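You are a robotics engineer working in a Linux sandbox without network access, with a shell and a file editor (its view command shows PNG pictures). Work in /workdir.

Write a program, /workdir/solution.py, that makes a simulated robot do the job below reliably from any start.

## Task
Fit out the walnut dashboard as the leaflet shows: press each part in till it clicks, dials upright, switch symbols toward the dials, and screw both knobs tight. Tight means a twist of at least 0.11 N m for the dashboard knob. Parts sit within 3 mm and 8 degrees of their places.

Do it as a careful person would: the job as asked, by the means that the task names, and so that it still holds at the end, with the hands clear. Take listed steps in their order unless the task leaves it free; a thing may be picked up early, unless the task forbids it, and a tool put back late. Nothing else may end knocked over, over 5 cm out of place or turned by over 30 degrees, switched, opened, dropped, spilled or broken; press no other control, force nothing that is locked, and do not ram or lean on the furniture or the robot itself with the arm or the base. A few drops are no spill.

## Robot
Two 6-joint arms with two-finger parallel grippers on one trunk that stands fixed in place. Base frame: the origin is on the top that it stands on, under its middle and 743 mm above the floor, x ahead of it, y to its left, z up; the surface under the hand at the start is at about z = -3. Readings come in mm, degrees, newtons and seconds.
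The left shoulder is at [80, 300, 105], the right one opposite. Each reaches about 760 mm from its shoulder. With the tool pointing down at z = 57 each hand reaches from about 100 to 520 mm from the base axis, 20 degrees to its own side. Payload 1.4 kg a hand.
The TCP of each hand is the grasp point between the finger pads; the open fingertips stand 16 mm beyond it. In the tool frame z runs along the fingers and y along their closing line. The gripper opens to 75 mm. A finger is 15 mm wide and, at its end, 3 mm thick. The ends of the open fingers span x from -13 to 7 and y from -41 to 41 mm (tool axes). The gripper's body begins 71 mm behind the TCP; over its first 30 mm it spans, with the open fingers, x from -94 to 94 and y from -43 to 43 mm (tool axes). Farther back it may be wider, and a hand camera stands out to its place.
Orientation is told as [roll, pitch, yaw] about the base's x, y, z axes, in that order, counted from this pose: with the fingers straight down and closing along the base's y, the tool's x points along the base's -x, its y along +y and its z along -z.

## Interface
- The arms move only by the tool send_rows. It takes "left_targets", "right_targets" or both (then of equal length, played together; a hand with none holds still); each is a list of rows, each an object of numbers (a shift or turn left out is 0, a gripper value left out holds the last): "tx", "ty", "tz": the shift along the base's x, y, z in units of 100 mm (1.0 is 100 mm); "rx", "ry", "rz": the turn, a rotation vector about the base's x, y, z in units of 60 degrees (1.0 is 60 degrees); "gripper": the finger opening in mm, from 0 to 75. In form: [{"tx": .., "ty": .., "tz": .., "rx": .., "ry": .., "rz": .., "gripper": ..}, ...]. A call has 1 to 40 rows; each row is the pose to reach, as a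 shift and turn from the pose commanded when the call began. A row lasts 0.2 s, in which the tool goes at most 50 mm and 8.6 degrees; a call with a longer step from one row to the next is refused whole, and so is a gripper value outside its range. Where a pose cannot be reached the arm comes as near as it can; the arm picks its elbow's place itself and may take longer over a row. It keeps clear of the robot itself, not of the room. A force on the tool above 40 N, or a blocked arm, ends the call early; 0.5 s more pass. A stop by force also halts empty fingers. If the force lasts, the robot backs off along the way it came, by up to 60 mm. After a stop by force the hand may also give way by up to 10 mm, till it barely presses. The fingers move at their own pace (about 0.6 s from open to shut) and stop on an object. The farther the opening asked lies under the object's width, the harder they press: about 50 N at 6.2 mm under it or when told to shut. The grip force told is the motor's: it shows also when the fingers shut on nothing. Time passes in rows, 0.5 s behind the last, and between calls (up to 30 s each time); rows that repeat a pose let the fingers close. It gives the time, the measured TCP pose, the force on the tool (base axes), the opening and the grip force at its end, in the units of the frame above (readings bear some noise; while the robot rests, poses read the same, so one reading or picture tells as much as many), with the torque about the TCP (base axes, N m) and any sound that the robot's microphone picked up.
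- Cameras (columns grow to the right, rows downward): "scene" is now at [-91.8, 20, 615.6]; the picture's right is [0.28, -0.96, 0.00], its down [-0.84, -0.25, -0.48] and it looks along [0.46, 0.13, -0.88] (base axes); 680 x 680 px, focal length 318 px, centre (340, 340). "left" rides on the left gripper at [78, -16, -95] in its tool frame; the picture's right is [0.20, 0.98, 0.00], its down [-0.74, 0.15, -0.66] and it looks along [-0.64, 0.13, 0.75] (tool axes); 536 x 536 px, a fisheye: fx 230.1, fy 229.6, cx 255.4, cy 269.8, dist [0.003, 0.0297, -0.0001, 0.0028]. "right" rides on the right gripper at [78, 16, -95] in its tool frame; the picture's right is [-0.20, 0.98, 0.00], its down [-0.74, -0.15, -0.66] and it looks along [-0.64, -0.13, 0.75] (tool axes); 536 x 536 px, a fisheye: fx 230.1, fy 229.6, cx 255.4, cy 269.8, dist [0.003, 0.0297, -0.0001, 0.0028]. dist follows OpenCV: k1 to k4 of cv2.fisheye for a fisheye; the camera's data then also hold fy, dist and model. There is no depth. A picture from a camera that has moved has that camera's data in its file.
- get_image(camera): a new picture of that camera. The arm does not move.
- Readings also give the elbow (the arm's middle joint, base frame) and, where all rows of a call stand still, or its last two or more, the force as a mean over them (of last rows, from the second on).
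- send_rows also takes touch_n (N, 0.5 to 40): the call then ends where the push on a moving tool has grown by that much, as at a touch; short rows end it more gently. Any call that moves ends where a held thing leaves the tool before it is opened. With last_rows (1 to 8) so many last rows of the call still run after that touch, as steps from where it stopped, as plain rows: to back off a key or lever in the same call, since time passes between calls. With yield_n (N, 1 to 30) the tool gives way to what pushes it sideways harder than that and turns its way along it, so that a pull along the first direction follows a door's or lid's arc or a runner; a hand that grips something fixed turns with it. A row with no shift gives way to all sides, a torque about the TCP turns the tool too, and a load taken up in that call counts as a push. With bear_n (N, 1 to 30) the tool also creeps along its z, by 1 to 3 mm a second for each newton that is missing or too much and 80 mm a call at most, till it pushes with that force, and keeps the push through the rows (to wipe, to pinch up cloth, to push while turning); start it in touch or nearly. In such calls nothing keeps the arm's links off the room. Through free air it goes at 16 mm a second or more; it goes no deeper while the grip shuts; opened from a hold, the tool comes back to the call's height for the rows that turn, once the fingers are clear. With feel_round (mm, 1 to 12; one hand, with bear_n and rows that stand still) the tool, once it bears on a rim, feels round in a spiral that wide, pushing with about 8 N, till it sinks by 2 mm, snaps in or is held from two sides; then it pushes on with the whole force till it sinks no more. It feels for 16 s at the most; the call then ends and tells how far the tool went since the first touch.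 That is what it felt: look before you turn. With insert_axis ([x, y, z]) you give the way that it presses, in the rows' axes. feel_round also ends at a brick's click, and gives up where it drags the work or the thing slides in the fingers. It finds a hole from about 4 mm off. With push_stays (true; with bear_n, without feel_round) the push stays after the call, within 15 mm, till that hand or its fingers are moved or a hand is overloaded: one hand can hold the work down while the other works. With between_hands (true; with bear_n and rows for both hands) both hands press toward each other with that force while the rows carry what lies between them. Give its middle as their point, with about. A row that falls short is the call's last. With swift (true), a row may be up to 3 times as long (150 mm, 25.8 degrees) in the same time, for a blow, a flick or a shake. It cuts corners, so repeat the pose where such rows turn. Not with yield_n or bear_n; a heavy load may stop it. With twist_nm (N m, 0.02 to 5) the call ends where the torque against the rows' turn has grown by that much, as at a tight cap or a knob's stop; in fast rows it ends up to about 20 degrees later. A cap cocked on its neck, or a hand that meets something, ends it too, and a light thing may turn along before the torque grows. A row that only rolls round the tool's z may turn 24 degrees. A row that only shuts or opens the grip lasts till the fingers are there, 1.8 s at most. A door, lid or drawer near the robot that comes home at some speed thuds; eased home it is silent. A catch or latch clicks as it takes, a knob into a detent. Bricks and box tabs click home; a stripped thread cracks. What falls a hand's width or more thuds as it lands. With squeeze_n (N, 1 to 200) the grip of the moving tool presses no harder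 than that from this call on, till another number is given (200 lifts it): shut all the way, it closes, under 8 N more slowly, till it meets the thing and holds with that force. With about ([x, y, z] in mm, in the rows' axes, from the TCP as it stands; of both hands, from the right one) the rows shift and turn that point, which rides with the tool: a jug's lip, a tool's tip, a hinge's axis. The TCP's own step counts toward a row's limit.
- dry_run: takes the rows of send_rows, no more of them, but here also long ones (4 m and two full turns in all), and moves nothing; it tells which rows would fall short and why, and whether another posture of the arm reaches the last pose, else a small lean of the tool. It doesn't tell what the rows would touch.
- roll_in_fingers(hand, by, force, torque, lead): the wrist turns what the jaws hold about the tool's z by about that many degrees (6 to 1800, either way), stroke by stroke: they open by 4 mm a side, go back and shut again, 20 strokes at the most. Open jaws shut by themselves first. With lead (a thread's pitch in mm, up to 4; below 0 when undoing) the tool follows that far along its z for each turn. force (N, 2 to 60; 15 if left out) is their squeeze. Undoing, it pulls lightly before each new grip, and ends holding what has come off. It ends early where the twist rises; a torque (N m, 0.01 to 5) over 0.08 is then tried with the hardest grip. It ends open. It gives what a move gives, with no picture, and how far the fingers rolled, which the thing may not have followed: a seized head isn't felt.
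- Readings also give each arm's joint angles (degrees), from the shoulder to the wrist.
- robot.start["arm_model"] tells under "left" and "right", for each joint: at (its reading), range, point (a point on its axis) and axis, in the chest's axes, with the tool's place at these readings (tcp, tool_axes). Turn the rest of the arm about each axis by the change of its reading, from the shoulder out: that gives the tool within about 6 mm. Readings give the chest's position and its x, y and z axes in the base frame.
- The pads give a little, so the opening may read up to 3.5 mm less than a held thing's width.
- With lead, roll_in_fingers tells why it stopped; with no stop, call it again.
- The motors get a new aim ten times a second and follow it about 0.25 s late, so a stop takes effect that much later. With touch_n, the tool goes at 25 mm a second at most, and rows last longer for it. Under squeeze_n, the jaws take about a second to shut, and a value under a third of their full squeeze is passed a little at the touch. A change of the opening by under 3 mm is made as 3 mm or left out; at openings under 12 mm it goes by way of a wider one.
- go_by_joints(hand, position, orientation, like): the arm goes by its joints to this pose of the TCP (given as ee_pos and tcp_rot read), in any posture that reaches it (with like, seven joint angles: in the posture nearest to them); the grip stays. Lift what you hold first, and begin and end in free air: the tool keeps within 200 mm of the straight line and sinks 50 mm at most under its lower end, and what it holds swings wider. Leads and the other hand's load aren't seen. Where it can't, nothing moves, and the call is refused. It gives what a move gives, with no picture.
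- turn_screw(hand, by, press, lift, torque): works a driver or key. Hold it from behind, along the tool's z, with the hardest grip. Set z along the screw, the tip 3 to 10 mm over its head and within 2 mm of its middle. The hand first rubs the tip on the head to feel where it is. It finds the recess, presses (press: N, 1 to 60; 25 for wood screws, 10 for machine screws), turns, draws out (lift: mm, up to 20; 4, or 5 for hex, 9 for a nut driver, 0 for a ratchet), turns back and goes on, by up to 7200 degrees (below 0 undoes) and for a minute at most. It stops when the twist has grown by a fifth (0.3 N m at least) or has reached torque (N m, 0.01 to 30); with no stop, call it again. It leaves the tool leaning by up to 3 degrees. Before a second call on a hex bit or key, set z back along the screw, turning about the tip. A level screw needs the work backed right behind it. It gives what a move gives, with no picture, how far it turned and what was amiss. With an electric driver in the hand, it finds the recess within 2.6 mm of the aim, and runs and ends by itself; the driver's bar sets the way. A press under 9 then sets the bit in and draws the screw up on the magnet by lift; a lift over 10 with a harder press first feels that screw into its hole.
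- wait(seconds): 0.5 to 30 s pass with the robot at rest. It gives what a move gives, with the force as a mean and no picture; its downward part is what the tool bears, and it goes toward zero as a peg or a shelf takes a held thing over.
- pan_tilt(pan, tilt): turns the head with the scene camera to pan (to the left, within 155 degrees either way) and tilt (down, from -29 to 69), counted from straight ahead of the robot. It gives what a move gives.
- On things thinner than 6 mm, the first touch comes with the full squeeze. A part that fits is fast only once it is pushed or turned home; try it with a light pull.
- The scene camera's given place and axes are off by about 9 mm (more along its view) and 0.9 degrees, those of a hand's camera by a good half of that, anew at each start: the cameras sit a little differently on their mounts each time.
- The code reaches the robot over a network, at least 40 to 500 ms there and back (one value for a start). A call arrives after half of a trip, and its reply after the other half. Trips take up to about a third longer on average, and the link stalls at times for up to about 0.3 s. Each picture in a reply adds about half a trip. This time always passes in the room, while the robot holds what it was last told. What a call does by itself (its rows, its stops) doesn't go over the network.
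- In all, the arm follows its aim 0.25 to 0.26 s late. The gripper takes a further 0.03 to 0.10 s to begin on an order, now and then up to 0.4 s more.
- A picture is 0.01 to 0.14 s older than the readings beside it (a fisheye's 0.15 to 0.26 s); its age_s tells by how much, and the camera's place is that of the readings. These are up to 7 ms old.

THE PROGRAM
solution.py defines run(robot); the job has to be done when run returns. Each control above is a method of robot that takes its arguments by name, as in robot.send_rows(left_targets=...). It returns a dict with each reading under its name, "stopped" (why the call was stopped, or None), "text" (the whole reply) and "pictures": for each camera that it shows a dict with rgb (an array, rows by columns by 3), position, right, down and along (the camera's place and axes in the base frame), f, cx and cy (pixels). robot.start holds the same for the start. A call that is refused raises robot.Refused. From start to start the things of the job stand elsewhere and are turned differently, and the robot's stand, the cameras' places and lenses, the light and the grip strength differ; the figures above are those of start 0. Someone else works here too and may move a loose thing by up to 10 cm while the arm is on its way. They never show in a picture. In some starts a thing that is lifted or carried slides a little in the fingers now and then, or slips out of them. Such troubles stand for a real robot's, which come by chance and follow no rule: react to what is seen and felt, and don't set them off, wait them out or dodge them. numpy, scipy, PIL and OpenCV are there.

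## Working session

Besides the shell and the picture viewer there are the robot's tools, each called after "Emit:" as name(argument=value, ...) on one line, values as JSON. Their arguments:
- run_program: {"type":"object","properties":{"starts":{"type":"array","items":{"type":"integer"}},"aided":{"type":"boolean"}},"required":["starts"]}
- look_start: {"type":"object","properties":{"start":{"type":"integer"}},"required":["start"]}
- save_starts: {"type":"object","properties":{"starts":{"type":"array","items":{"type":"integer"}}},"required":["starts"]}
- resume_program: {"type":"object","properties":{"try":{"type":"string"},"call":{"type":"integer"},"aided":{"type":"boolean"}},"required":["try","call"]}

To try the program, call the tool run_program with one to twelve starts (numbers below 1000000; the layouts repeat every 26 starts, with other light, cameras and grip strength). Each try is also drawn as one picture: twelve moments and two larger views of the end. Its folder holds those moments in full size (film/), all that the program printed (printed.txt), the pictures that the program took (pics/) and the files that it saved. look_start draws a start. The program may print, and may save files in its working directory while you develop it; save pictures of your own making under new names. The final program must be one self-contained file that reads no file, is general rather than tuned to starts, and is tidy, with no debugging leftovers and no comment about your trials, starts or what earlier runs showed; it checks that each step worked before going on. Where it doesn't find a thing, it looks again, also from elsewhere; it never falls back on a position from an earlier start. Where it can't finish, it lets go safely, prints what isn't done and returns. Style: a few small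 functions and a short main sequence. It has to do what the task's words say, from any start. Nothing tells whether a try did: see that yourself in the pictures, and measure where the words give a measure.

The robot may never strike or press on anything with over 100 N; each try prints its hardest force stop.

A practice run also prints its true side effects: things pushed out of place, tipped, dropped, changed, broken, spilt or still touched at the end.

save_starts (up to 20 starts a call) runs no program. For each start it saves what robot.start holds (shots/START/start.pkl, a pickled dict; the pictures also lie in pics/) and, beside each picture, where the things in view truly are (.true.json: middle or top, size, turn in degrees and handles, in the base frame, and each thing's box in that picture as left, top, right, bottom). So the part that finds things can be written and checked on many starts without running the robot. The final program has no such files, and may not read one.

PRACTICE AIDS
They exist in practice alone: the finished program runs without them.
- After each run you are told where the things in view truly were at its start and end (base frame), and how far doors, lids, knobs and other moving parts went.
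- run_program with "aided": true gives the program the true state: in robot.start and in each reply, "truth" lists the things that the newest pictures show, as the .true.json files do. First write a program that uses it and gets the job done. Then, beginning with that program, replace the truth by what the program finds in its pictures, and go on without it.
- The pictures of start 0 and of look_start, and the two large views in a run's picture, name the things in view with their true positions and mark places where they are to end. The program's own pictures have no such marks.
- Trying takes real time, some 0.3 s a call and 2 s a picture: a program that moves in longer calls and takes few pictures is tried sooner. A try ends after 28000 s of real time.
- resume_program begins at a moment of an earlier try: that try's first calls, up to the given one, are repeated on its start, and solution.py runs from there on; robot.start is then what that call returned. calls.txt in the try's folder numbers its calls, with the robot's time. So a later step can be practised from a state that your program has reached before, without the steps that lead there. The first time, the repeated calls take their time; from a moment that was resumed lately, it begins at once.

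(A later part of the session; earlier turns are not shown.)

View /workdir/v/ends037z.png

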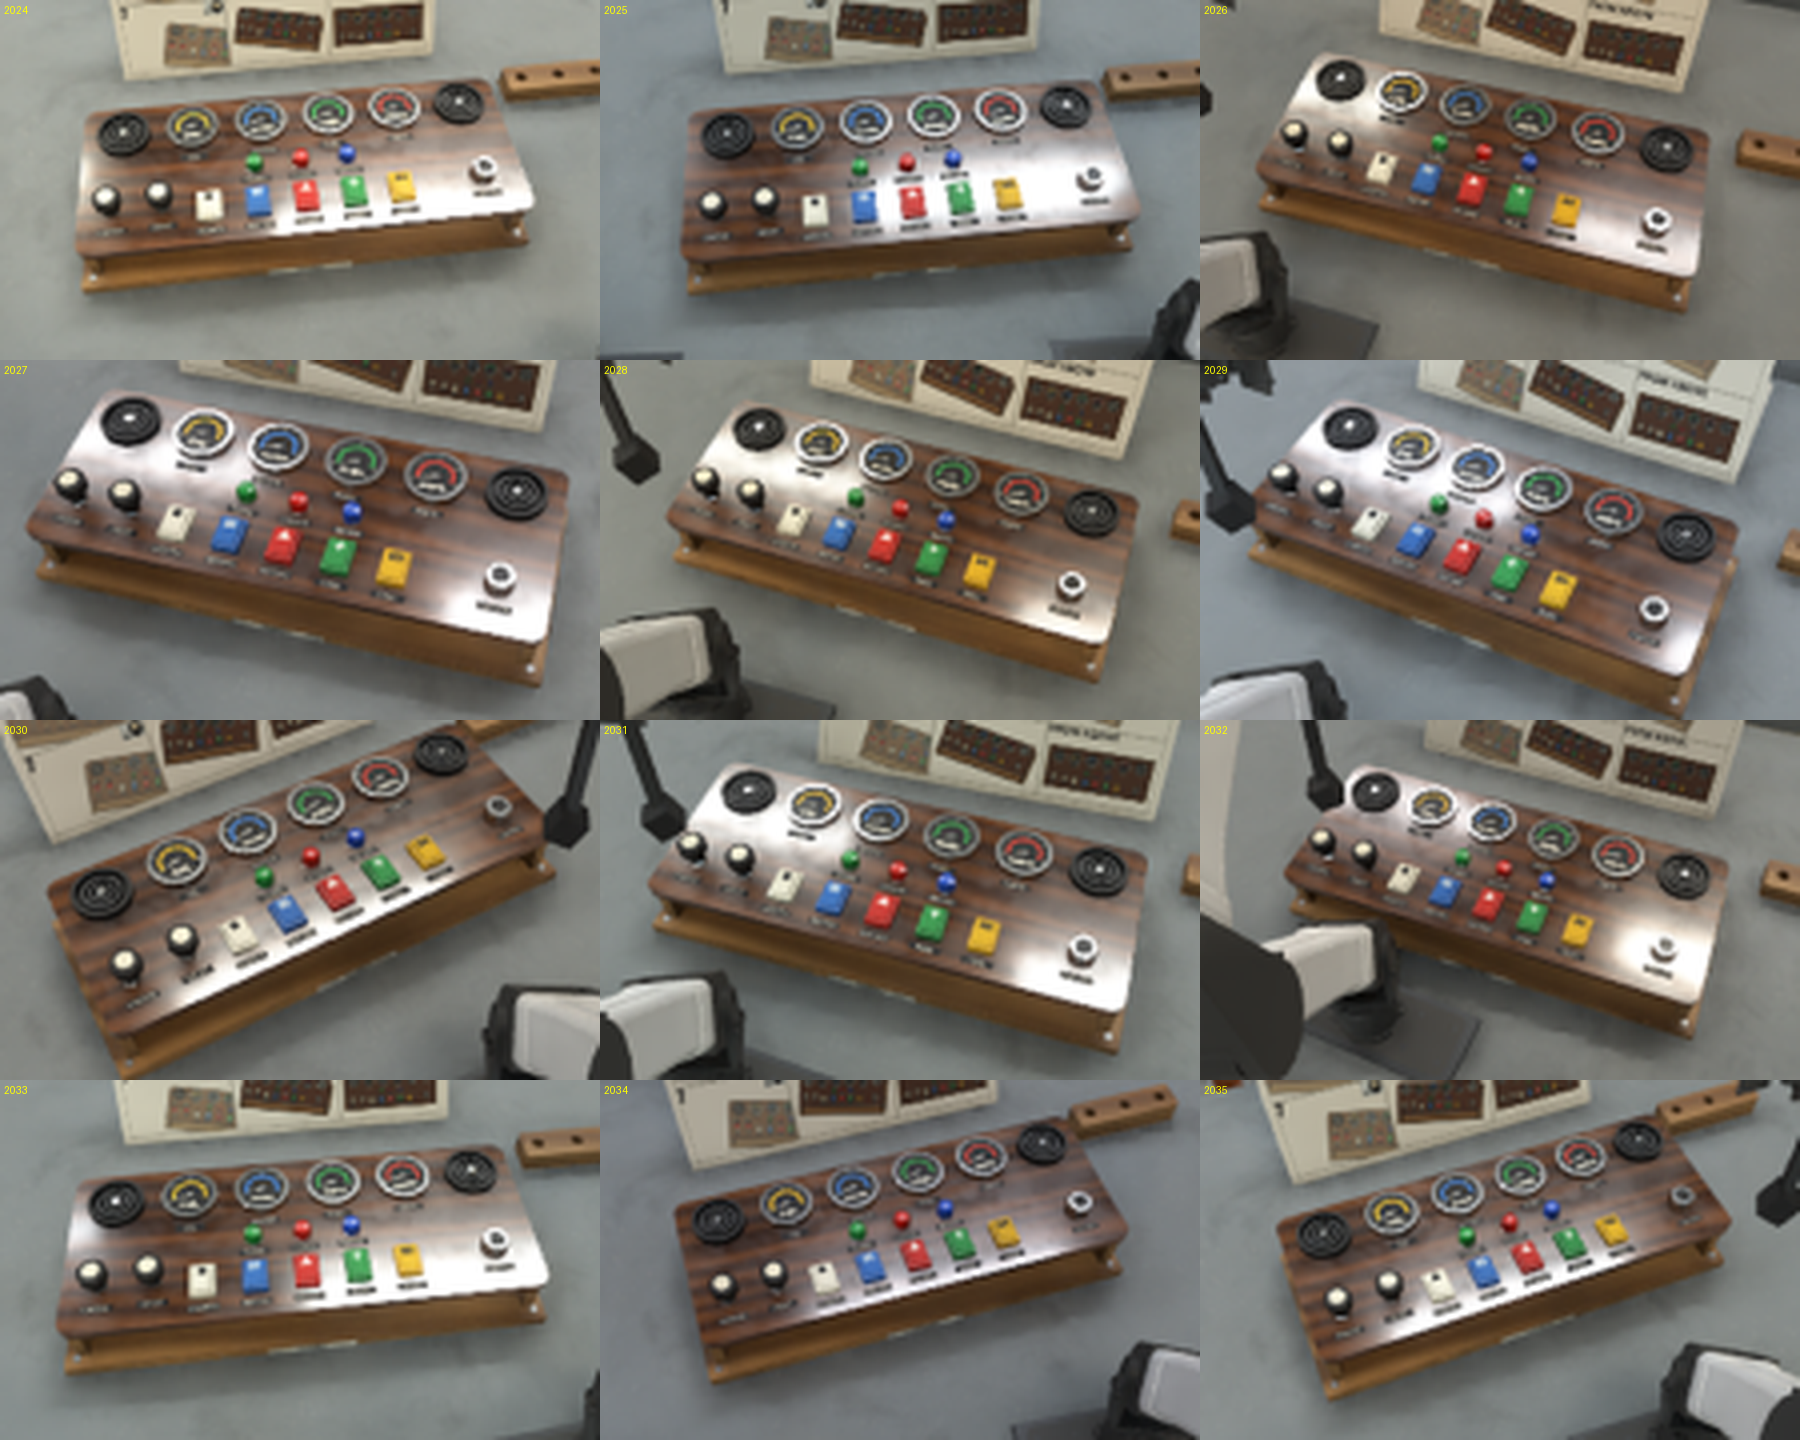

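Emit:
run_program(starts=[2036,2037,2038,2039,2040,2041,2042,2043,2044,2045,2046,2047])

```text
start 2036: the program ran to its end; ended at 3853 s after 1906 calls; force stops 0; side effects: none; picture: runs/038_start2036/film.png
truly, at the start (base frame, mm): oil dial gauge middle [107.0, -145.0, 16.0], turned 156.0 degrees; water dial gauge middle [76.0, 154.0, 16.0], turned -87.0 degrees; fuel dial gauge middle [250.0, 140.0, 16.0], turned 77.0 degrees; amps dial gauge middle [483.0, 64.0, 16.0], turned -15.0 degrees; air vent middle [365.0, 162.0, 16.0], turned -153.0 degrees; air vent middle [526.0, 232.0, 16.0], turned -127.0 degrees; lights switch middle [267.0, -507.0, 6.0], turned -105.0 degrees; hazard switch middle [282.0, -591.0, 6.0], turned 86.0 degrees; fan switch middle [135.0, -661.0, 6.0], turned -19.0 degrees; fog switch middle [480.0, -727.0, 6.0], turned -145.0 degrees; green warning lamp middle [389.0, -429.0, 4.0], turned -179.0 degrees; red warning lamp middle [27.0, -448.0, 4.0], turned 123.0 degrees; blue warning lamp middle [163.0, -310.0, 4.0], turned -135.0 degrees; cigar lighter middle [185.0, -503.0, 7.0], turned -17.0 degrees; dashboard knob middle [485.0, -509.0, 7.0], turned 48.0 degrees; dashboard knob middle [14.0, -510.0, 7.0], turned 167.0 degrees
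truly, at the end (base frame, mm): oil dial gauge middle [359.0, -89.0, 54.0], turned -96.0 degrees; water dial gauge middle [350.0, -164.0, 54.0], turned -96.0 degrees; fuel dial gauge middle [341.0, -240.0, 54.0], turned -96.0 degrees; amps dial gauge middle [332.0, -315.0, 54.0], turned -96.0 degrees; air vent middle [368.0, -14.0, 54.0], turned -177.0 degrees; air vent middle [323.0, -391.0, 54.0], turned 153.0 degrees; lights switch middle [252.0, -90.0, 61.0], turned -97.0 degrees; wipers switch middle [246.0, -140.0, 61.0], turned -97.0 degrees; hazard switch middle [240.0, -190.0, 61.0], turned -97.0 degrees; fan switch middle [235.0, -239.0, 61.0], turned -97.0 degrees; fog switch middle [229.0, -289.0, 61.0], turned -97.0 degrees; green warning lamp middle [293.0, -146.0, 64.0], turned -47.0 degrees; red warning lamp middle [287.0, -195.0, 64.0], turned -151.0 degrees; blue warning lamp middle [281.0, -245.0, 64.0], turned -58.0 degrees; cigar lighter middle [226.0, -379.0, 61.0], turned 171.0 degrees; dashboard knob middle [266.0, -44.0, 83.0], turned 131.0 degrees
green lamp: it has turned too far in the fingers
blue lamp: it is not where it was seen
The dashboard is fitted out.

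start 2037: the program ran to its end; ended at 3798 s after 1736 calls; force stops 0; side effects: none; picture: runs/038_start2037/film.png
truly, at the start (base frame, mm): oil dial gauge middle [238.0, 523.0, 21.0], turned -150.0 degrees; water dial gauge middle [95.0, 618.0, 21.0], turned -79.0 degrees; fuel dial gauge middle [329.0, 610.0, 21.0], turned 57.0 degrees; amps dial gauge middle [450.0, 731.0, 21.0], turned -105.0 degrees; air vent middle [432.0, 386.0, 21.0], turned 154.0 degrees; air vent middle [438.0, 517.0, 21.0], turned 126.0 degrees; lights switch middle [347.0, -121.0, 11.0], turned 33.0 degrees; wipers switch middle [479.0, 107.0, 11.0], turned -76.0 degrees; hazard switch middle [636.0, -248.0, 11.0], turned -122.0 degrees; fan switch middle [232.0, -136.0, 11.0], turned -153.0 degrees; fog switch middle [168.0, -216.0, 11.0], turned -13.0 degrees; red warning lamp middle [448.0, 279.0, 9.0], turned -22.0 degrees; blue warning lamp middle [394.0, -57.0, 9.0], turned 59.0 degrees; cigar lighter middle [121.0, -30.0, 12.0], turned -127.0 degrees; dashboard knob middle [305.0, -194.0, 12.0], turned 111.0 degrees; dashboard knob middle [397.0, -217.0, 12.0], turned -55.0 degrees
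truly, at the end (base frame, mm): oil dial gauge middle [349.0, 319.0, 59.0], turned -84.0 degrees; water dial gauge middle [356.0, 244.0, 59.0], turned -84.0 degrees; fuel dial gauge middle [363.0, 168.0, 59.0], turned -85.0 degrees; amps dial gauge middle [369.0, 92.0, 59.0], turned -85.0 degrees; air vent middle [376.0, 17.0, 59.0], turned 98.0 degrees; air vent middle [342.0, 395.0, 59.0], turned 114.0 degrees; lights switch middle [245.0, 296.0, 66.0], turned -85.0 degrees; wipers switch middle [249.0, 246.0, 66.0], turned -85.0 degrees; hazard switch middle [254.0, 196.0, 66.0], turned -85.0 degrees; green warning lamp middle [296.0, 250.0, 69.0], turned 173.0 degrees; red warning lamp middle [300.0, 201.0, 69.0], turned -118.0 degrees; dashboard knob middle [249.0, 345.0, 88.0], turned -156.0 degrees; dashboard knob middle [244.0, 396.0, 88.0], turned 117.0 degrees; drilled block middle [468.0, -141.0, 12.0], turned -85.0 degrees; dashboard leaflet middle [610.0, 228.0, 132.0], turned -85.0 degrees
yellow switch: the arm was stopped on its way
yellow switch: it slipped out of the fingers
yellow switch: it is not where it was seen
The dashboard is fitted out.

start 2038: the program ran to its end; ended at 3548 s after 1748 calls; force stops 0; side effects: none; picture: runs/038_start2038/film.png
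truly, at the start (base frame, mm): water dial gauge middle [515.0, 124.0, 16.0], turned -123.0 degrees; fuel dial gauge middle [482.0, 2.0, 16.0], turned -67.0 degrees; amps dial gauge middle [448.0, 219.0, 16.0], turned 138.0 degrees; air vent middle [346.0, 157.0, 16.0], turned -173.0 degrees; air vent middle [223.0, 295.0, 16.0], turned 127.0 degrees; lights switch middle [195.0, -663.0, 6.0], turned -137.0 degrees; wipers switch middle [497.0, -118.0, 6.0], turned 102.0 degrees; hazard switch middle [185.0, -291.0, 6.0], turned 114.0 degrees; fan switch middle [298.0, -630.0, 6.0], turned -113.0 degrees; fog switch middle [486.0, -679.0, 6.0], turned 173.0 degrees; green warning lamp middle [390.0, -616.0, 4.0], turned 131.0 degrees; red warning lamp middle [340.0, -519.0, 4.0], turned -146.0 degrees; blue warning lamp middle [592.0, -515.0, 4.0], turned -165.0 degrees; cigar lighter middle [254.0, -521.0, 7.0], turned -171.0 degrees; dashboard knob middle [159.0, -391.0, 7.0], turned -126.0 degrees; dashboard knob middle [504.0, -296.0, 7.0], turned 24.0 degrees
truly, at the end (base frame, mm): oil dial gauge middle [388.0, -76.0, 54.0], turned -84.0 degrees; water dial gauge middle [396.0, -152.0, 54.0], turned -83.0 degrees; fuel dial gauge middle [403.0, -227.0, 54.0], turned -83.0 degrees; amps dial gauge middle [410.0, -303.0, 54.0], turned -84.0 degrees; air vent middle [381.0, 0.0, 54.0], turned 178.0 degrees; air vent middle [418.0, -379.0, 54.0], turned -12.0 degrees; lights switch middle [284.0, -100.0, 61.0], turned -84.0 degrees; wipers switch middle [289.0, -150.0, 61.0], turned -84.0 degrees; hazard switch middle [294.0, -200.0, 61.0], turned -84.0 degrees; fan switch middle [299.0, -250.0, 61.0], turned -84.0 degrees; fog switch middle [304.0, -299.0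, 61.0], turned -84.0 degrees; green warning lamp middle [336.0, -146.0, 64.0], turned -119.0 degrees; red warning lamp middle [341.0, -195.0, 64.0], turned -124.0 degrees; blue warning lamp middle [346.0, -245.0, 64.0], turned 128.0 degrees; cigar lighter middle [320.0, -388.0, 61.0], turned -109.0 degrees; dashboard knob middle [288.0, -52.0, 83.0], turned 16.0 degrees
The dashboard is fitted out.

start 2039: the program ran to its end; ended at 3358 s after 1687 calls; force stops 0; side effects: none; picture: runs/038_start2039/film.png
truly, at the start (base frame, mm): oil dial gauge middle [121.0, -60.0, 13.0], turned -118.0 degrees; water dial gauge middle [472.0, 95.0, 13.0], turned -176.0 degrees; fuel dial gauge middle [147.0, 100.0, 13.0], turned -157.0 degrees; amps dial gauge middle [452.0, -61.0, 13.0], turned -10.0 degrees; air vent middle [554.0, 216.0, 13.0], turned 24.0 degrees; air vent middle [446.0, 212.0, 13.0], turned -4.0 degrees; lights switch middle [313.0, -644.0, 3.0], turned 100.0 degrees; wipers switch middle [150.0, -195.0, 3.0], turned 155.0 degrees; hazard switch middle [380.0, -614.0, 3.0], turned 75.0 degrees; fan switch middle [237.0, -526.0, 3.0], turned -82.0 degrees; fog switch middle [198.0, -703.0, 3.0], turned 51.0 degrees; green warning lamp middle [496.0, -452.0, 1.0], turned 69.0 degrees; red warning lamp middle [377.0, -508.0, 1.0], turned 50.0 degrees; blue warning lamp middle [490.0, -552.0, 1.0], turned -8.0 degrees; cigar lighter middle [327.0, -562.0, 4.0], turned 90.0 degrees; dashboard knob middle [544.0, -675.0, 4.0], turned -3.0 degrees
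truly, at the end (base frame, mm): oil dial gauge middle [363.0, -92.0, 52.0], turned -88.0 degrees; water dial gauge middle [364.0, -168.0, 52.0], turned -89.0 degrees; fuel dial gauge middle [365.0, -244.0, 52.0], turned -89.0 degrees; amps dial gauge middle [366.0, -320.0, 52.0], turned -89.0 degrees; air vent middle [368.0, -396.0, 52.0], turned -69.0 degrees; air vent middle [361.0, -16.0, 52.0], turned -33.0 degrees; lights switch middle [257.0, -108.0, 59.0], turned -89.0 degrees; wipers switch middle [258.0, -158.0, 59.0], turned -89.0 degrees; hazard switch middle [258.0, -208.0, 59.0], turned -89.0 degrees; fan switch middle [259.0, -258.0, 59.0], turned -89.0 degrees; fog switch middle [260.0, -308.0, 59.0], turned -89.0 degrees; green warning lamp middle [305.0, -157.0, 61.0], turned -138.0 degrees; red warning lamp middle [305.0, -207.0, 61.0], turned -166.0 degrees; blue warning lamp middle [306.0, -257.0, 61.0], turned -170.0 degrees; cigar lighter middle [270.0, -398.0, 59.0], turned -108.0 degrees; dashboard knob middle [264.0, -60.0, 81.0], turned 115.0 degrees
The dashboard is fitted out.

start 2040: the program ran to its end; ended at 3400 s after 1625 calls; force stops 0; side effects: none; picture: runs/038_start2040/film.png
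truly, at the start (base frame, mm): oil dial gauge middle [178.0, -83.0, 21.0], turned -108.0 degrees; water dial gauge middle [538.0, 287.0, 21.0], turned -9.0 degrees; fuel dial gauge middle [434.0, 282.0, 21.0], turned 116.0 degrees; amps dial gauge middle [115.0, 101.0, 21.0], turned -151.0 degrees; air vent middle [243.0, 309.0, 21.0], turned 83.0 degrees; air vent middle [522.0, 184.0, 21.0], turned -114.0 degrees; lights switch middle [286.0, -385.0, 11.0], turned 121.0 degrees; wipers switch middle [350.0, -523.0, 11.0], turned -132.0 degrees; hazard switch middle [202.0, -280.0, 11.0], turned 158.0 degrees; fan switch middle [192.0, -176.0, 11.0], turned -61.0 degrees; fog switch middle [383.0, -651.0, 11.0], turned 81.0 degrees; green warning lamp middle [359.0, -418.0, 9.0], turned 71.0 degrees; red warning lamp middle [579.0, -388.0, 9.0], turned 138.0 degrees; blue warning lamp middle [526.0, -299.0, 9.0], turned -100.0 degrees; cigar lighter middle [656.0, -432.0, 12.0], turned 51.0 degrees; dashboard knob middle [419.0, -523.0, 12.0], turned 139.0 degrees
truly, at the end (base frame, mm): oil dial gauge middle [385.0, 11.0, 59.0], turned -84.0 degrees; water dial gauge middle [392.0, -65.0, 59.0], turned -81.0 degrees; fuel dial gauge middle [400.0, -140.0, 59.0], turned -83.0 degrees; amps dial gauge middle [407.0, -216.0, 59.0], turned -84.0 degrees; air vent middle [378.0, 87.0, 59.0], turned 65.0 degrees; air vent middle [415.0, -292.0, 59.0], turned 144.0 degrees; lights switch middle [281.0, -13.0, 66.0], turned -84.0 degrees; wipers switch middle [286.0, -63.0, 66.0], turned -84.0 degrees; hazard switch middle [291.0, -113.0, 66.0], turned -84.0 degrees; fan switch middle [295.0, -163.0, 66.0], turned -84.0 degrees; fog switch middle [300.0, -212.0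, 66.0], turned -84.0 degrees; green warning lamp middle [333.0, -58.0, 69.0], turned -163.0 degrees; red warning lamp middle [337.0, -108.0, 69.0], turned -127.0 degrees; blue warning lamp middle [342.0, -158.0, 69.0], turned -143.0 degrees; cigar lighter middle [317.0, -301.0, 66.0], turned -106.0 degrees; dashboard knob middle [284.0, 35.0, 88.0], turned -141.0 degrees
black vent: the arm was stopped on its way
black vent: it slipped out of the fingers
The dashboard is fitted out.

start 2041: the program ran to its end; ended at 3472 s after 1631 calls; force stops 0; side effects: none; picture: runs/038_start2041/film.png
truly, at the start (base frame, mm): oil dial gauge middle [371.0, 148.0, 17.0], turned -164.0 degrees; water dial gauge middle [219.0, 247.0, 17.0], turned -9.0 degrees; fuel dial gauge middle [489.0, -40.0, 17.0], turned -163.0 degrees; amps dial gauge middle [149.0, 21.0, 17.0], turned -118.0 degrees; air vent middle [239.0, 116.0, 17.0], turned -98.0 degrees; air vent middle [541.0, 211.0, 17.0], turned 11.0 degrees; lights switch middle [276.0, -647.0, 7.0], turned 166.0 degrees; wipers switch middle [520.0, -373.0, 7.0], turned -180.0 degrees; hazard switch middle [304.0, -521.0, 7.0], turned -118.0 degrees; fan switch middle [461.0, -632.0, 7.0], turned -2.0 degrees; fog switch middle [98.0, -537.0, 7.0], turned 96.0 degrees; green warning lamp middle [410.0, -715.0, 5.0], turned 166.0 degrees; blue warning lamp middle [574.0, -432.0, 5.0], turned -78.0 degrees; cigar lighter middle [253.0, -378.0, 8.0], turned 74.0 degrees; dashboard knob middle [393.0, -560.0, 8.0], turned -88.0 degrees; dashboard knob middle [561.0, -633.0, 8.0], turned -117.0 degrees
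truly, at the end (base frame, mm): oil dial gauge middle [389.0, -64.0, 55.0], turned -83.0 degrees; water dial gauge middle [397.0, -139.0, 55.0], turned -82.0 degrees; fuel dial gauge middle [406.0, -215.0, 55.0], turned -83.0 degrees; amps dial gauge middle [414.0, -290.0, 55.0], turned -83.0 degrees; air vent middle [423.0, -366.0, 55.0], turned -165.0 degrees; air vent middle [380.0, 12.0, 55.0], turned -13.0 degrees; lights switch middle [285.0, -89.0, 62.0], turned -84.0 degrees; wipers switch middle [291.0, -139.0, 62.0], turned -84.0 degrees; hazard switch middle [296.0, -189.0, 62.0], turned -83.0 degrees; fan switch middle [302.0, -239.0, 62.0], turned -84.0 degrees; fog switch middle [307.0, -288.0, 62.0], turned -84.0 degrees; green warning lamp middle [337.0, -134.0, 65.0], turned 171.0 degrees; red warning lamp middle [343.0, -184.0, 65.0], turned -138.0 degrees; blue warning lamp middle [349.0, -233.0, 65.0], turned 175.0 degrees; cigar lighter middle [326.0, -377.0, 62.0], turned 68.0 degrees; dashboard knob middle [282.0, 11.0, 84.0], turned 9.0 degrees
The dashboard is fitted out.

start 2042: the program ran to its end; ended at 3421 s after 1636 calls; force stops 0; side effects: none; picture: runs/038_start2042/film.png
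truly, at the start (base frame, mm): oil dial gauge middle [293.0, 457.0, 15.0], turned 28.0 degrees; water dial gauge middle [165.0, 243.0, 15.0], turned 174.0 degrees; fuel dial gauge middle [504.0, 545.0, 15.0], turned -111.0 degrees; amps dial gauge middle [400.0, 562.0, 15.0], turned -120.0 degrees; air vent middle [475.0, 244.0, 15.0], turned -128.0 degrees; lights switch middle [94.0, 19.0, 5.0], turned -103.0 degrees; wipers switch middle [630.0, -195.0, 5.0], turned -114.0 degrees; hazard switch middle [148.0, -25.0, 5.0], turned 175.0 degrees; fan switch middle [299.0, -362.0, 5.0], turned -129.0 degrees; fog switch middle [441.0, -15.0, 5.0], turned -13.0 degrees; green warning lamp middle [372.0, -327.0, 3.0], turned -12.0 degrees; blue warning lamp middle [162.0, -77.0, 3.0], turned 24.0 degrees; dashboard knob middle [201.0, -356.0, 6.0], turned 21.0 degrees; dashboard knob middle [326.0, -222.0, 6.0], turned 143.0 degrees; drilled block middle [437.0, -212.0, 6.0], turned -93.0 degrees; dashboard leaflet middle [628.0, 134.0, 126.0], turned -93.0 degrees
truly, at the end (base frame, mm): oil dial gauge middle [382.0, 260.0, 53.0], turned -92.0 degrees; water dial gauge middle [378.0, 184.0, 53.0], turned -91.0 degrees; fuel dial gauge middle [374.0, 108.0, 53.0], turned -93.0 degrees; amps dial gauge middle [371.0, 32.0, 53.0], turned -92.0 degrees; air vent middle [385.0, 336.0, 53.0], turned -77.0 degrees; air vent middle [367.0, -44.0, 53.0], turned -176.0 degrees; lights switch middle [275.0, 251.0, 61.0], turned -93.0 degrees; wipers switch middle [273.0, 201.0, 61.0], turned -92.0 degrees; hazard switch middle [270.0, 151.0, 61.0], turned -93.0 degrees; fan switch middle [268.0, 101.0, 61.0], turned -93.0 degrees; fog switch middle [266.0, 51.0, 61.0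], turned -93.0 degrees; green warning lamp middle [320.0, 199.0, 63.0], turned -127.0 degrees; red warning lamp middle [317.0, 149.0, 63.0], turned -172.0 degrees; blue warning lamp middle [315.0, 99.0, 63.0], turned -170.0 degrees; cigar lighter middle [269.0, -39.0, 60.0], turned -167.0 degrees; dashboard knob middle [285.0, 299.0, 82.0], turned -156.0 degrees
The dashboard is fitted out.

start 2043: the program ran to its end; ended at 3826 s after 1644 calls; force stops 0; side effects: none; picture: runs/038_start2043/film.png
truly, at the start (base frame, mm): oil dial gauge middle [317.0, 612.0, 21.0], turned 99.0 degrees; water dial gauge middle [382.0, 523.0, 21.0], turned 112.0 degrees; fuel dial gauge middle [139.0, 605.0, 21.0], turned 160.0 degrees; amps dial gauge middle [153.0, 213.0, 21.0], turned -152.0 degrees; air vent middle [409.0, 616.0, 21.0], turned 175.0 degrees; air vent middle [258.0, 725.0, 21.0], turned -128.0 degrees; lights switch middle [564.0, -52.0, 11.0], turned -64.0 degrees; wipers switch middle [476.0, 227.0, 11.0], turned 173.0 degrees; hazard switch middle [280.0, -96.0, 11.0], turned -101.0 degrees; fan switch middle [120.0, 96.0, 11.0], turned 145.0 degrees; fog switch middle [478.0, 22.0, 11.0], turned -128.0 degrees; green warning lamp middle [372.0, -176.0, 8.0], turned 158.0 degrees; red warning lamp middle [175.0, -240.0, 8.0], turned 106.0 degrees; blue warning lamp middle [443.0, -21.0, 8.0], turned -60.0 degrees; cigar lighter middle [275.0, -177.0, 12.0], turned 46.0 degrees; dashboard knob middle [391.0, -74.0, 12.0], turned -22.0 degrees
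truly, at the end (base frame, mm): oil dial gauge middle [387.0, 352.0, 59.0], turned -89.0 degrees; water dial gauge middle [387.0, 276.0, 59.0], turned -90.0 degrees; fuel dial gauge middle [387.0, 200.0, 59.0], turned -90.0 degrees; amps dial gauge middle [387.0, 124.0, 59.0], turned -89.0 degrees; air vent middle [386.0, 48.0, 59.0], turned 98.0 degrees; air vent middle [387.0, 428.0, 59.0], turned -158.0 degrees; lights switch middle [281.0, 338.0, 66.0], turned -90.0 degrees; wipers switch middle [281.0, 288.0, 66.0], turned -90.0 degrees; hazard switch middle [281.0, 238.0, 66.0], turned -90.0 degrees; fan switch middle [281.0, 188.0, 66.0], turned -90.0 degrees; fog switch middle [281.0, 138.0, 66.0], turned -90.0 degrees; green warning lamp middle [328.0, 288.0, 69.0], turned -59.0 degrees; red warning lamp middle [328.0, 238.0, 69.0], turned -102.0 degrees; blue warning lamp middle [328.0, 188.0, 69.0], turned 153.0 degrees; cigar lighter middle [288.0, 48.0, 66.0], turned -17.0 degrees; dashboard knob middle [289.0, 438.0, 88.0], turned 23.0 degrees
red dial: it slipped out of the fingers
red dial: it is not where it was seen
green lamp: it has turned too far in the fingers
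The dashboard is fitted out.

start 2044: the program ran to its end; ended at 4237 s after 1949 calls; force stops 0; side effects: none; picture: runs/038_start2044/film.png
truly, at the start (base frame, mm): oil dial gauge middle [315.0, 155.0, 20.0], turned -169.0 degrees; water dial gauge middle [363.0, 266.0, 20.0], turned -92.0 degrees; fuel dial gauge middle [170.0, 303.0, 20.0], turned -133.0 degrees; amps dial gauge middle [110.0, -47.0, 20.0], turned 146.0 degrees; air vent middle [581.0, 195.0, 20.0], turned 72.0 degrees; air vent middle [435.0, -144.0, 20.0], turned -6.0 degrees; lights switch middle [367.0, -465.0, 10.0], turned 175.0 degrees; wipers switch middle [460.0, -250.0, 10.0], turned 89.0 degrees; hazard switch middle [320.0, -597.0, 10.0], turned 122.0 degrees; fan switch middle [386.0, -562.0, 10.0], turned -101.0 degrees; fog switch middle [137.0, -263.0, 10.0], turned 2.0 degrees; green warning lamp middle [551.0, -626.0, 7.0], turned 122.0 degrees; red warning lamp middle [117.0, -497.0, 7.0], turned -155.0 degrees; blue warning lamp middle [146.0, -417.0, 7.0], turned -33.0 degrees; cigar lighter middle [230.0, -488.0, 11.0], turned -2.0 degrees; dashboard knob middle [224.0, -608.0, 11.0], turned 157.0 degrees
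truly, at the end (base frame, mm): oil dial gauge middle [354.0, -64.0, 58.0], turned -88.0 degrees; water dial gauge middle [356.0, -140.0, 58.0], turned -87.0 degrees; fuel dial gauge middle [358.0, -216.0, 58.0], turned -87.0 degrees; amps dial gauge middle [361.0, -292.0, 58.0], turned -88.0 degrees; air vent middle [351.0, 11.0, 58.0], turned 45.0 degrees; air vent middle [363.0, -368.0, 58.0], turned -33.0 degrees; lights switch middle [248.0, -82.0, 65.0], turned -88.0 degrees; wipers switch middle [250.0, -132.0, 65.0], turned -88.0 degrees; hazard switch middle [251.0, -182.0, 65.0], turned -88.0 degrees; fan switch middle [253.0, -232.0, 65.0], turned -88.0 degrees; fog switch middle [254.0, -282.0, 65.0], turned -88.0 degrees; green warning lamp middle [297.0, -130.0, 68.0], turned 153.0 degrees; red warning lamp middle [298.0, -180.0, 68.0], turned -167.0 degrees; blue warning lamp middle [300.0, -230.0, 68.0], turned 166.0 degrees; cigar lighter middle [265.0, -371.0, 65.0], turned -159.0 degrees; dashboard knob middle [253.0, 19.0, 87.0], turned -81.0 degrees
The dashboard is fitted out.

start 2045: the program ran to its end; ended at 144 s after 93 calls; force stops 0; side effects: none; picture: runs/038_start2045/film.png
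truly, at the start (base frame, mm): 
truly, at the end (base frame, mm): 
Stopped: the dashboard was not found
Not done: yellow dial, blue dial, green dial, red dial, black vent, black vent, green lamp, red lamp, blue lamp, white switch, blue switch, red switch, green switch, yellow switch, chrome lighter, black knob, black knob

start 2046: the program ran to its end; ended at 3188 s after 1519 calls; force stops 0; side effects: none; picture: runs/038_start2046/film.png
truly, at the start (base frame, mm): oil dial gauge middle [482.0, -148.0, 16.0], turned 170.0 degrees; water dial gauge middle [441.0, 101.0, 16.0], turned -69.0 degrees; fuel dial gauge middle [511.0, 271.0, 16.0], turned -141.0 degrees; amps dial gauge middle [103.0, 13.0, 16.0], turned 3.0 degrees; air vent middle [346.0, 76.0, 16.0], turned -59.0 degrees; air vent middle [479.0, 7.0, 16.0], turned 85.0 degrees; lights switch middle [374.0, -697.0, 6.0], turned -1.0 degrees; wipers switch middle [337.0, -590.0, 6.0], turned 113.0 degrees; hazard switch middle [245.0, -529.0, 6.0], turned -82.0 degrees; fan switch middle [158.0, -664.0, 6.0], turned -44.0 degrees; fog switch middle [300.0, -690.0, 6.0], turned -75.0 degrees; red warning lamp middle [130.0, -449.0, 3.0], turned -173.0 degrees; blue warning lamp middle [163.0, -521.0, 3.0], turned 54.0 degrees; cigar lighter middle [534.0, -621.0, 7.0], turned 17.0 degrees; dashboard knob middle [484.0, -230.0, 7.0], turned 76.0 degrees; dashboard knob middle [476.0, -449.0, 7.0], turned 177.0 degrees
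truly, at the end (base frame, mm): oil dial gauge middle [383.0, -121.0, 54.0], turned -90.0 degrees; water dial gauge middle [382.0, -197.0, 54.0], turned -89.0 degrees; fuel dial gauge middle [381.0, -273.0, 54.0], turned -90.0 degrees; amps dial gauge middle [380.0, -349.0, 54.0], turned -91.0 degrees; air vent middle [384.0, -45.0, 54.0], turned -59.0 degrees; air vent middle [379.0, -425.0, 54.0], turned 38.0 degrees; lights switch middle [277.0, -134.0, 61.0], turned -91.0 degrees; wipers switch middle [276.0, -184.0, 61.0], turned -91.0 degrees; hazard switch middle [276.0, -234.0, 61.0], turned -91.0 degrees; fan switch middle [275.0, -284.0, 61.0], turned -90.0 degrees; fog switch middle [274.0, -334.0, 61.0], turned -91.0 degrees; green warning lamp middle [323.0, -184.0, 64.0], turned -35.0 degrees; red warning lamp middle [323.0, -234.0, 64.0], turned -179.0 degrees; blue warning lamp middle [322.0, -284.0, 64.0], turned -180.0 degrees; cigar lighter middle [281.0, -424.0, 61.0], turned 56.0 degrees; dashboard knob middle [285.0, -86.0, 83.0], turned 105.0 degrees
green lamp: it has moved
green lamp: it is not where it was seen
The dashboard is fitted out.

start 2047: the program ran to its end; ended at 2964 s after 1624 calls; force stops 0; side effects: none; picture: runs/038_start2047/film.png
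truly, at the start (base frame, mm): oil dial gauge middle [157.0, 216.0, 12.0], turned -2.0 degrees; water dial gauge middle [506.0, 338.0, 12.0], turned -137.0 degrees; fuel dial gauge middle [250.0, 353.0, 12.0], turned 70.0 degrees; amps dial gauge middle [184.0, 137.0, 12.0], turned -6.0 degrees; air vent middle [472.0, 105.0, 12.0], turned -11.0 degrees; air vent middle [571.0, 484.0, 12.0], turned -20.0 degrees; lights switch middle [457.0, -114.0, 2.0], turned 89.0 degrees; wipers switch middle [140.0, -96.0, 2.0], turned -10.0 degrees; hazard switch middle [167.0, -494.0, 2.0], turned 92.0 degrees; fan switch middle [149.0, 47.0, 2.0], turned 129.0 degrees; fog switch middle [524.0, -372.0, 2.0], turned -89.0 degrees; green warning lamp middle [434.0, -468.0, 0.0], turned 165.0 degrees; red warning lamp middle [276.0, -294.0, 0.0], turned -146.0 degrees; blue warning lamp middle [218.0, -375.0, 0.0], turned -49.0 degrees; cigar lighter middle [356.0, -274.0, 3.0], turned 26.0 degrees; dashboard knob middle [624.0, -250.0, 3.0], turned 88.0 degrees
truly, at the end (base frame, mm): oil dial gauge middle [386.0, 146.0, 50.0], turned -94.0 degrees; water dial gauge middle [380.0, 71.0, 50.0], turned -93.0 degrees; fuel dial gauge middle [375.0, -5.0, 50.0], turned -94.0 degrees; amps dial gauge middle [369.0, -81.0, 50.0], turned -93.0 degrees; air vent middle [364.0, -157.0, 50.0], turned -61.0 degrees; air vent middle [391.0, 222.0, 50.0], turned -55.0 degrees; lights switch middle [279.0, 140.0, 57.0], turned -94.0 degrees; wipers switch middle [275.0, 90.0, 57.0], turned -94.0 degrees; hazard switch middle [272.0, 40.0, 57.0], turned -94.0 degrees; fan switch middle [268.0, -9.0, 57.0], turned -94.0 degrees; fog switch middle [264.0, -59.0, 57.0], turned -94.0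 degrees; green warning lamp middle [322.0, 87.0, 60.0], turned -87.0 degrees; red warning lamp middle [319.0, 37.0, 60.0], turned -105.0 degrees; blue warning lamp middle [315.0, -13.0, 60.0], turned -105.0 degrees; cigar lighter middle [266.0, -150.0, 57.0], turned -80.0 degrees; dashboard knob middle [291.0, 187.0, 79.0], turned 162.0 degrees
The dashboard is fitted out.
```

```bash
cd /workdir; md5sum solution.py runs/038_start2036/solution.py; python - <<'E'
from PIL import Image, ImageDraw
import glob
W=Image.new('RGB',(4*400,3*400))
for i,s in enumerate(range(2036,2048)):
    m=Image.open(sorted(glob.glob(f'runs/038_start{s}/film/*.png'))[-1]).crop((120,0,520,400)); ImageDraw.Draw(m).text((4,4),str(s),fill='yellow')
    W.paste(m,(i%4*400,i//4*400))
W.save('v/ends038.png')
E
```

```text
f5529f61c42d48fe61b52ab6d3b96136  solution.py
f5529f61c42d48fe61b52ab6d3b96136  runs/038_start2036/solution.py
```

View /workdir/v/ends038.png

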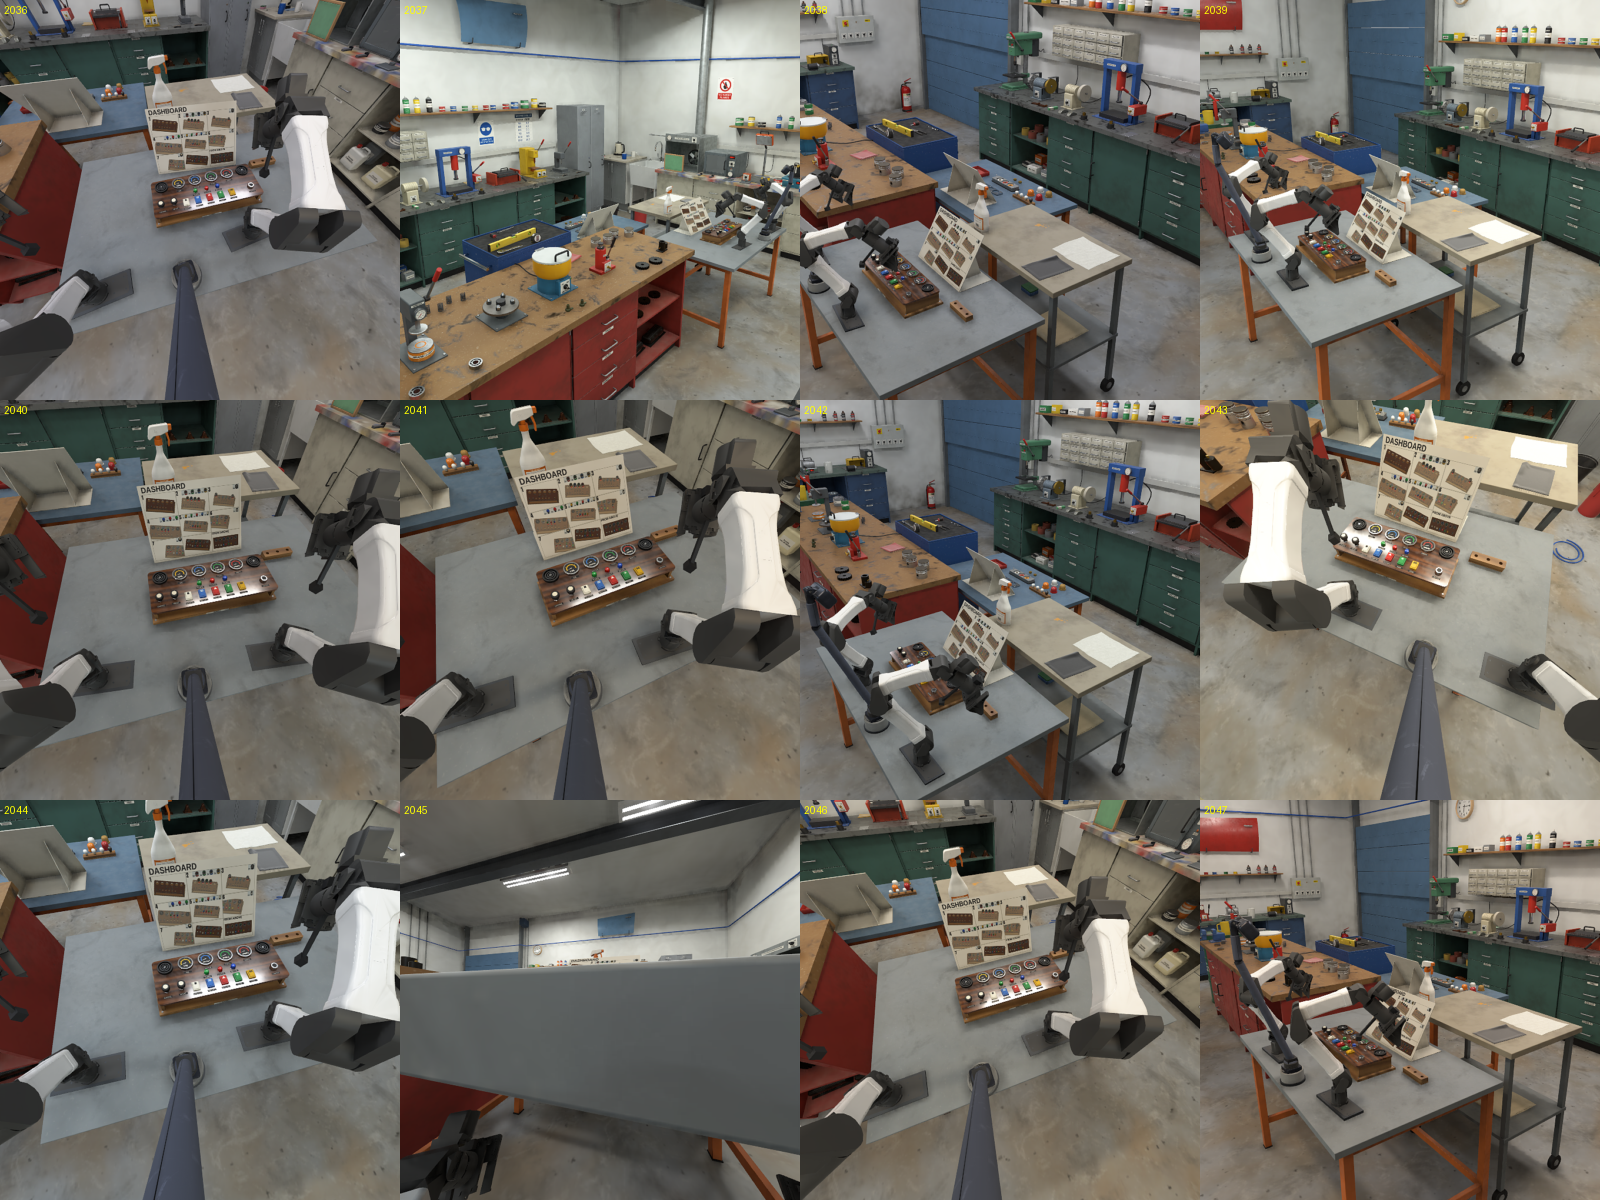

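View /workdir/runs/038_start2045/film.png

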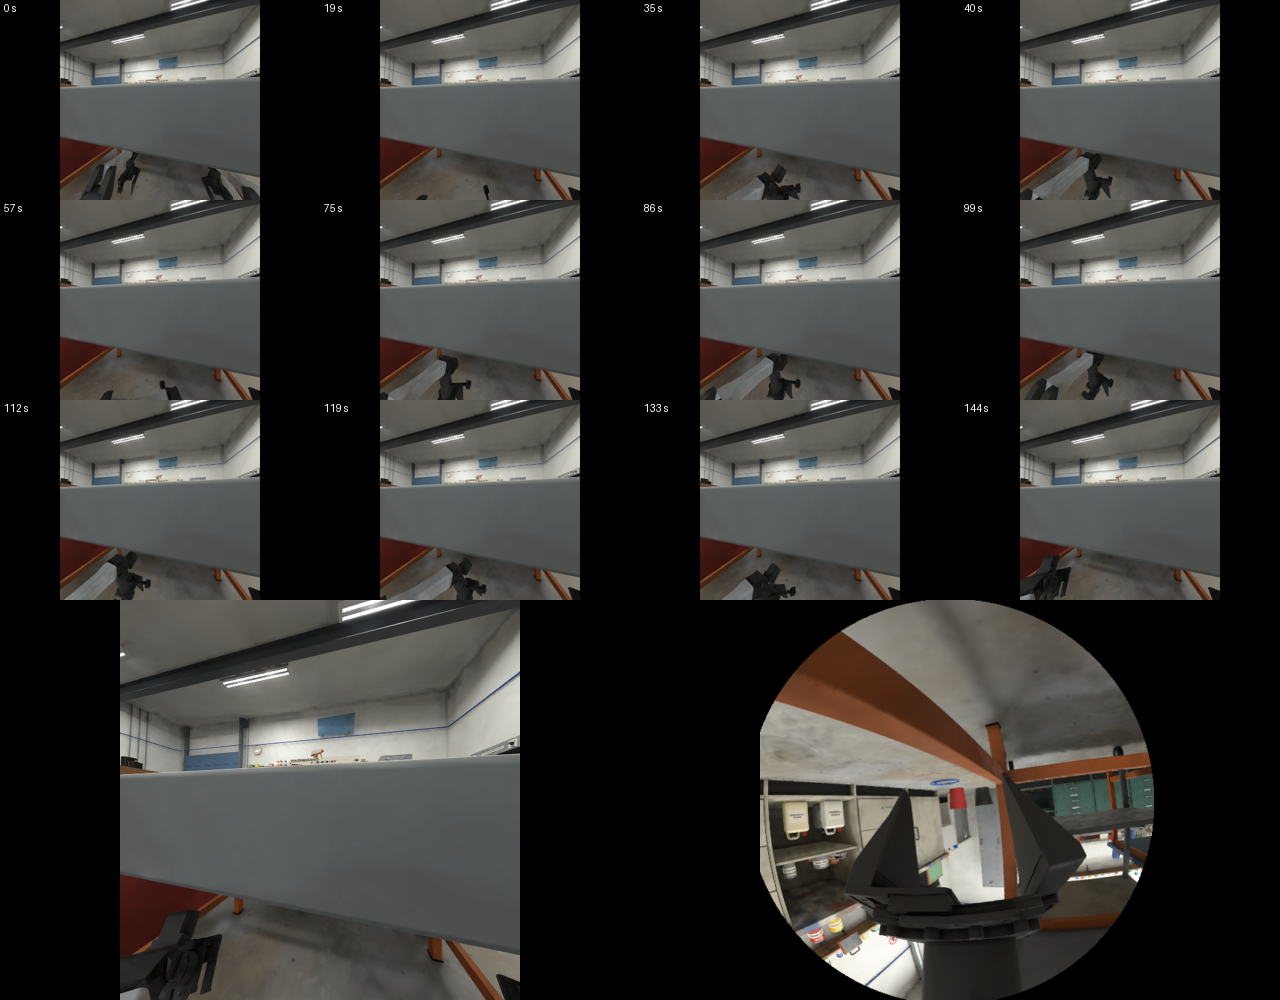

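```bash
cd /workdir; md5sum solution.py dev/tested_037.txt; wc -l solution.py; grep -n "open(\|pickle\|imwrite\|\.save(\|truth" solution.py | head; ls runs | grep '^038'; for s in 2037 2038 2039 2042 2047; do echo "== $s"; ls runs/038_start$s | head -20; ls runs/038_start$s/pics | grep png | tail -8; tail -8 runs/038_start$s/printed.txt; done
```

```text
f5529f61c42d48fe61b52ab6d3b96136  solution.py
f5529f61c42d48fe61b52ab6d3b96136  dev/tested_037.txt
1749 solution.py
038_start2036
038_start2037
038_start2038
038_start2039
038_start2040
038_start2041
038_start2042
038_start2043
038_start2044
038_start2045
038_start2046
038_start2047
== 2037
calls.txt
film
film.png
pics
printed.txt
solution.py
958_left.png
966_right.png
967_left.png
968_right.png
972_left.png
973_right.png
987_left.png
988_right.png
yellow switch: the arm was stopped on its way
yellow switch: it slipped out of the fingers
yellow switch: it is not where it was seen
The dashboard is fitted out.
== 2038
calls.txt
film
film.png
pics
printed.txt
solution.py
951_right.png
965_left.png
966_right.png
967_left.png
972_right.png
973_left.png
987_right.png
988_left.png
The dashboard is fitted out.
== 2039
calls.txt
film
film.png
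pics
printed.txt
solution.py
961_left.png
962_right.png
972_left.png
973_right.png
987_right.png
989_right.png
992_right.png
996_right.png
The dashboard is fitted out.
== 2042
calls.txt
film
film.png
pics
printed.txt
solution.py
945_left.png
948_right.png
953_left.png
957_left.png
975_right.png
977_right.png
981_right.png
983_right.png
The dashboard is fitted out.
== 2047
calls.txt
film
film.png
pics
printed.txt
solution.py
960_right.png
961_left.png
969_right.png
970_left.png
988_left.png
990_left.png
993_left.png
995_left.png
The dashboard is fitted out.
```

```bash
cd /workdir; for s in 2037 2038 2039 2042 2047; do echo "== $s"; ls runs/038_start$s/film; ls runs/038_start$s/pics | grep png | sort -n | tail -8 | tr '\n' ' '; echo; done
python - <<'E'
import glob,os,re
from PIL import Image, ImageDraw
rows=[]
for s in (2037,2038,2039,2042,2047):
    fs=sorted(glob.glob(f'runs/038_start{s}/pics/*.png'),key=lambda f:int(os.path.basename(f).split('_')[0]))
    sc=[f for f in fs if 'scene' in f][-1:]
    h=[f for f in fs if 'scene' not in f][-3:]
    rows.append((s,sc+h))
W=500
for name,rr in (('a',rows[:3]),('b',rows[3:])):
    im=Image.new('RGB',(W*4,W*len(rr)))
    for i,(s,fs) in enumerate(rr):
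        for j,f in enumerate(fs):
            p=Image.open(f).convert('RGB').resize((W,W))
            ImageDraw.Draw(p).text((5,5),f'{s} {os.path.basename(f)}',fill=(255,255,0))
            im.paste(p,(j*W,i*W))
    im.save(f'v/last038_{name}.png')
E
```

```text
== 2037
00_0s.png
01_64s.png
02_184s.png
03_327s.png
04_632s.png
05_969s.png
06_1325s.png
07_1630s.png
08_2226s.png
09_2742s.png
10_3550s.png
11_3798s.png
1655_left.png 1668_right.png 1669_left.png 1670_right.png 1673_left.png 1674_right.png 1685_left.png 1686_right.png 
== 2038
00_0s.png
01_64s.png
02_142s.png
03_361s.png
04_550s.png
05_847s.png
06_1168s.png
07_1443s.png
08_1775s.png
09_2421s.png
10_2980s.png
11_3548s.png
1616_right.png 1627_left.png 1628_right.png 1629_left.png 1631_right.png 1632_left.png 1646_right.png 1647_left.png 
== 2039
00_0s.png
01_65s.png
02_134s.png
03_332s.png
04_507s.png
05_788s.png
06_1093s.png
07_1353s.png
08_1666s.png
09_2277s.png
10_2825s.png
11_3358s.png
1610_right.png 1624_left.png 1625_right.png 1626_left.png 1628_right.png 1629_left.png 1640_right.png 1641_left.png 
== 2042
00_0s.png
01_69s.png
02_176s.png
03_312s.png
04_489s.png
05_920s.png
06_1133s.png
07_1546s.png
08_1907s.png
09_2349s.png
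10_3206s.png
11_3421s.png
1555_left.png 1564_right.png 1565_left.png 1566_right.png 1570_left.png 1571_right.png 1583_left.png 1584_right.png 
== 2047
00_0s.png
01_75s.png
02_146s.png
03_288s.png
04_442s.png
05_685s.png
06_997s.png
07_1227s.png
08_1517s.png
09_1967s.png
10_2426s.png
11_2964s.png
1530_left.png 1531_right.png 1544_left.png 1545_right.png 1547_left.png 1548_right.png 1565_left.png 1566_right.png 
```

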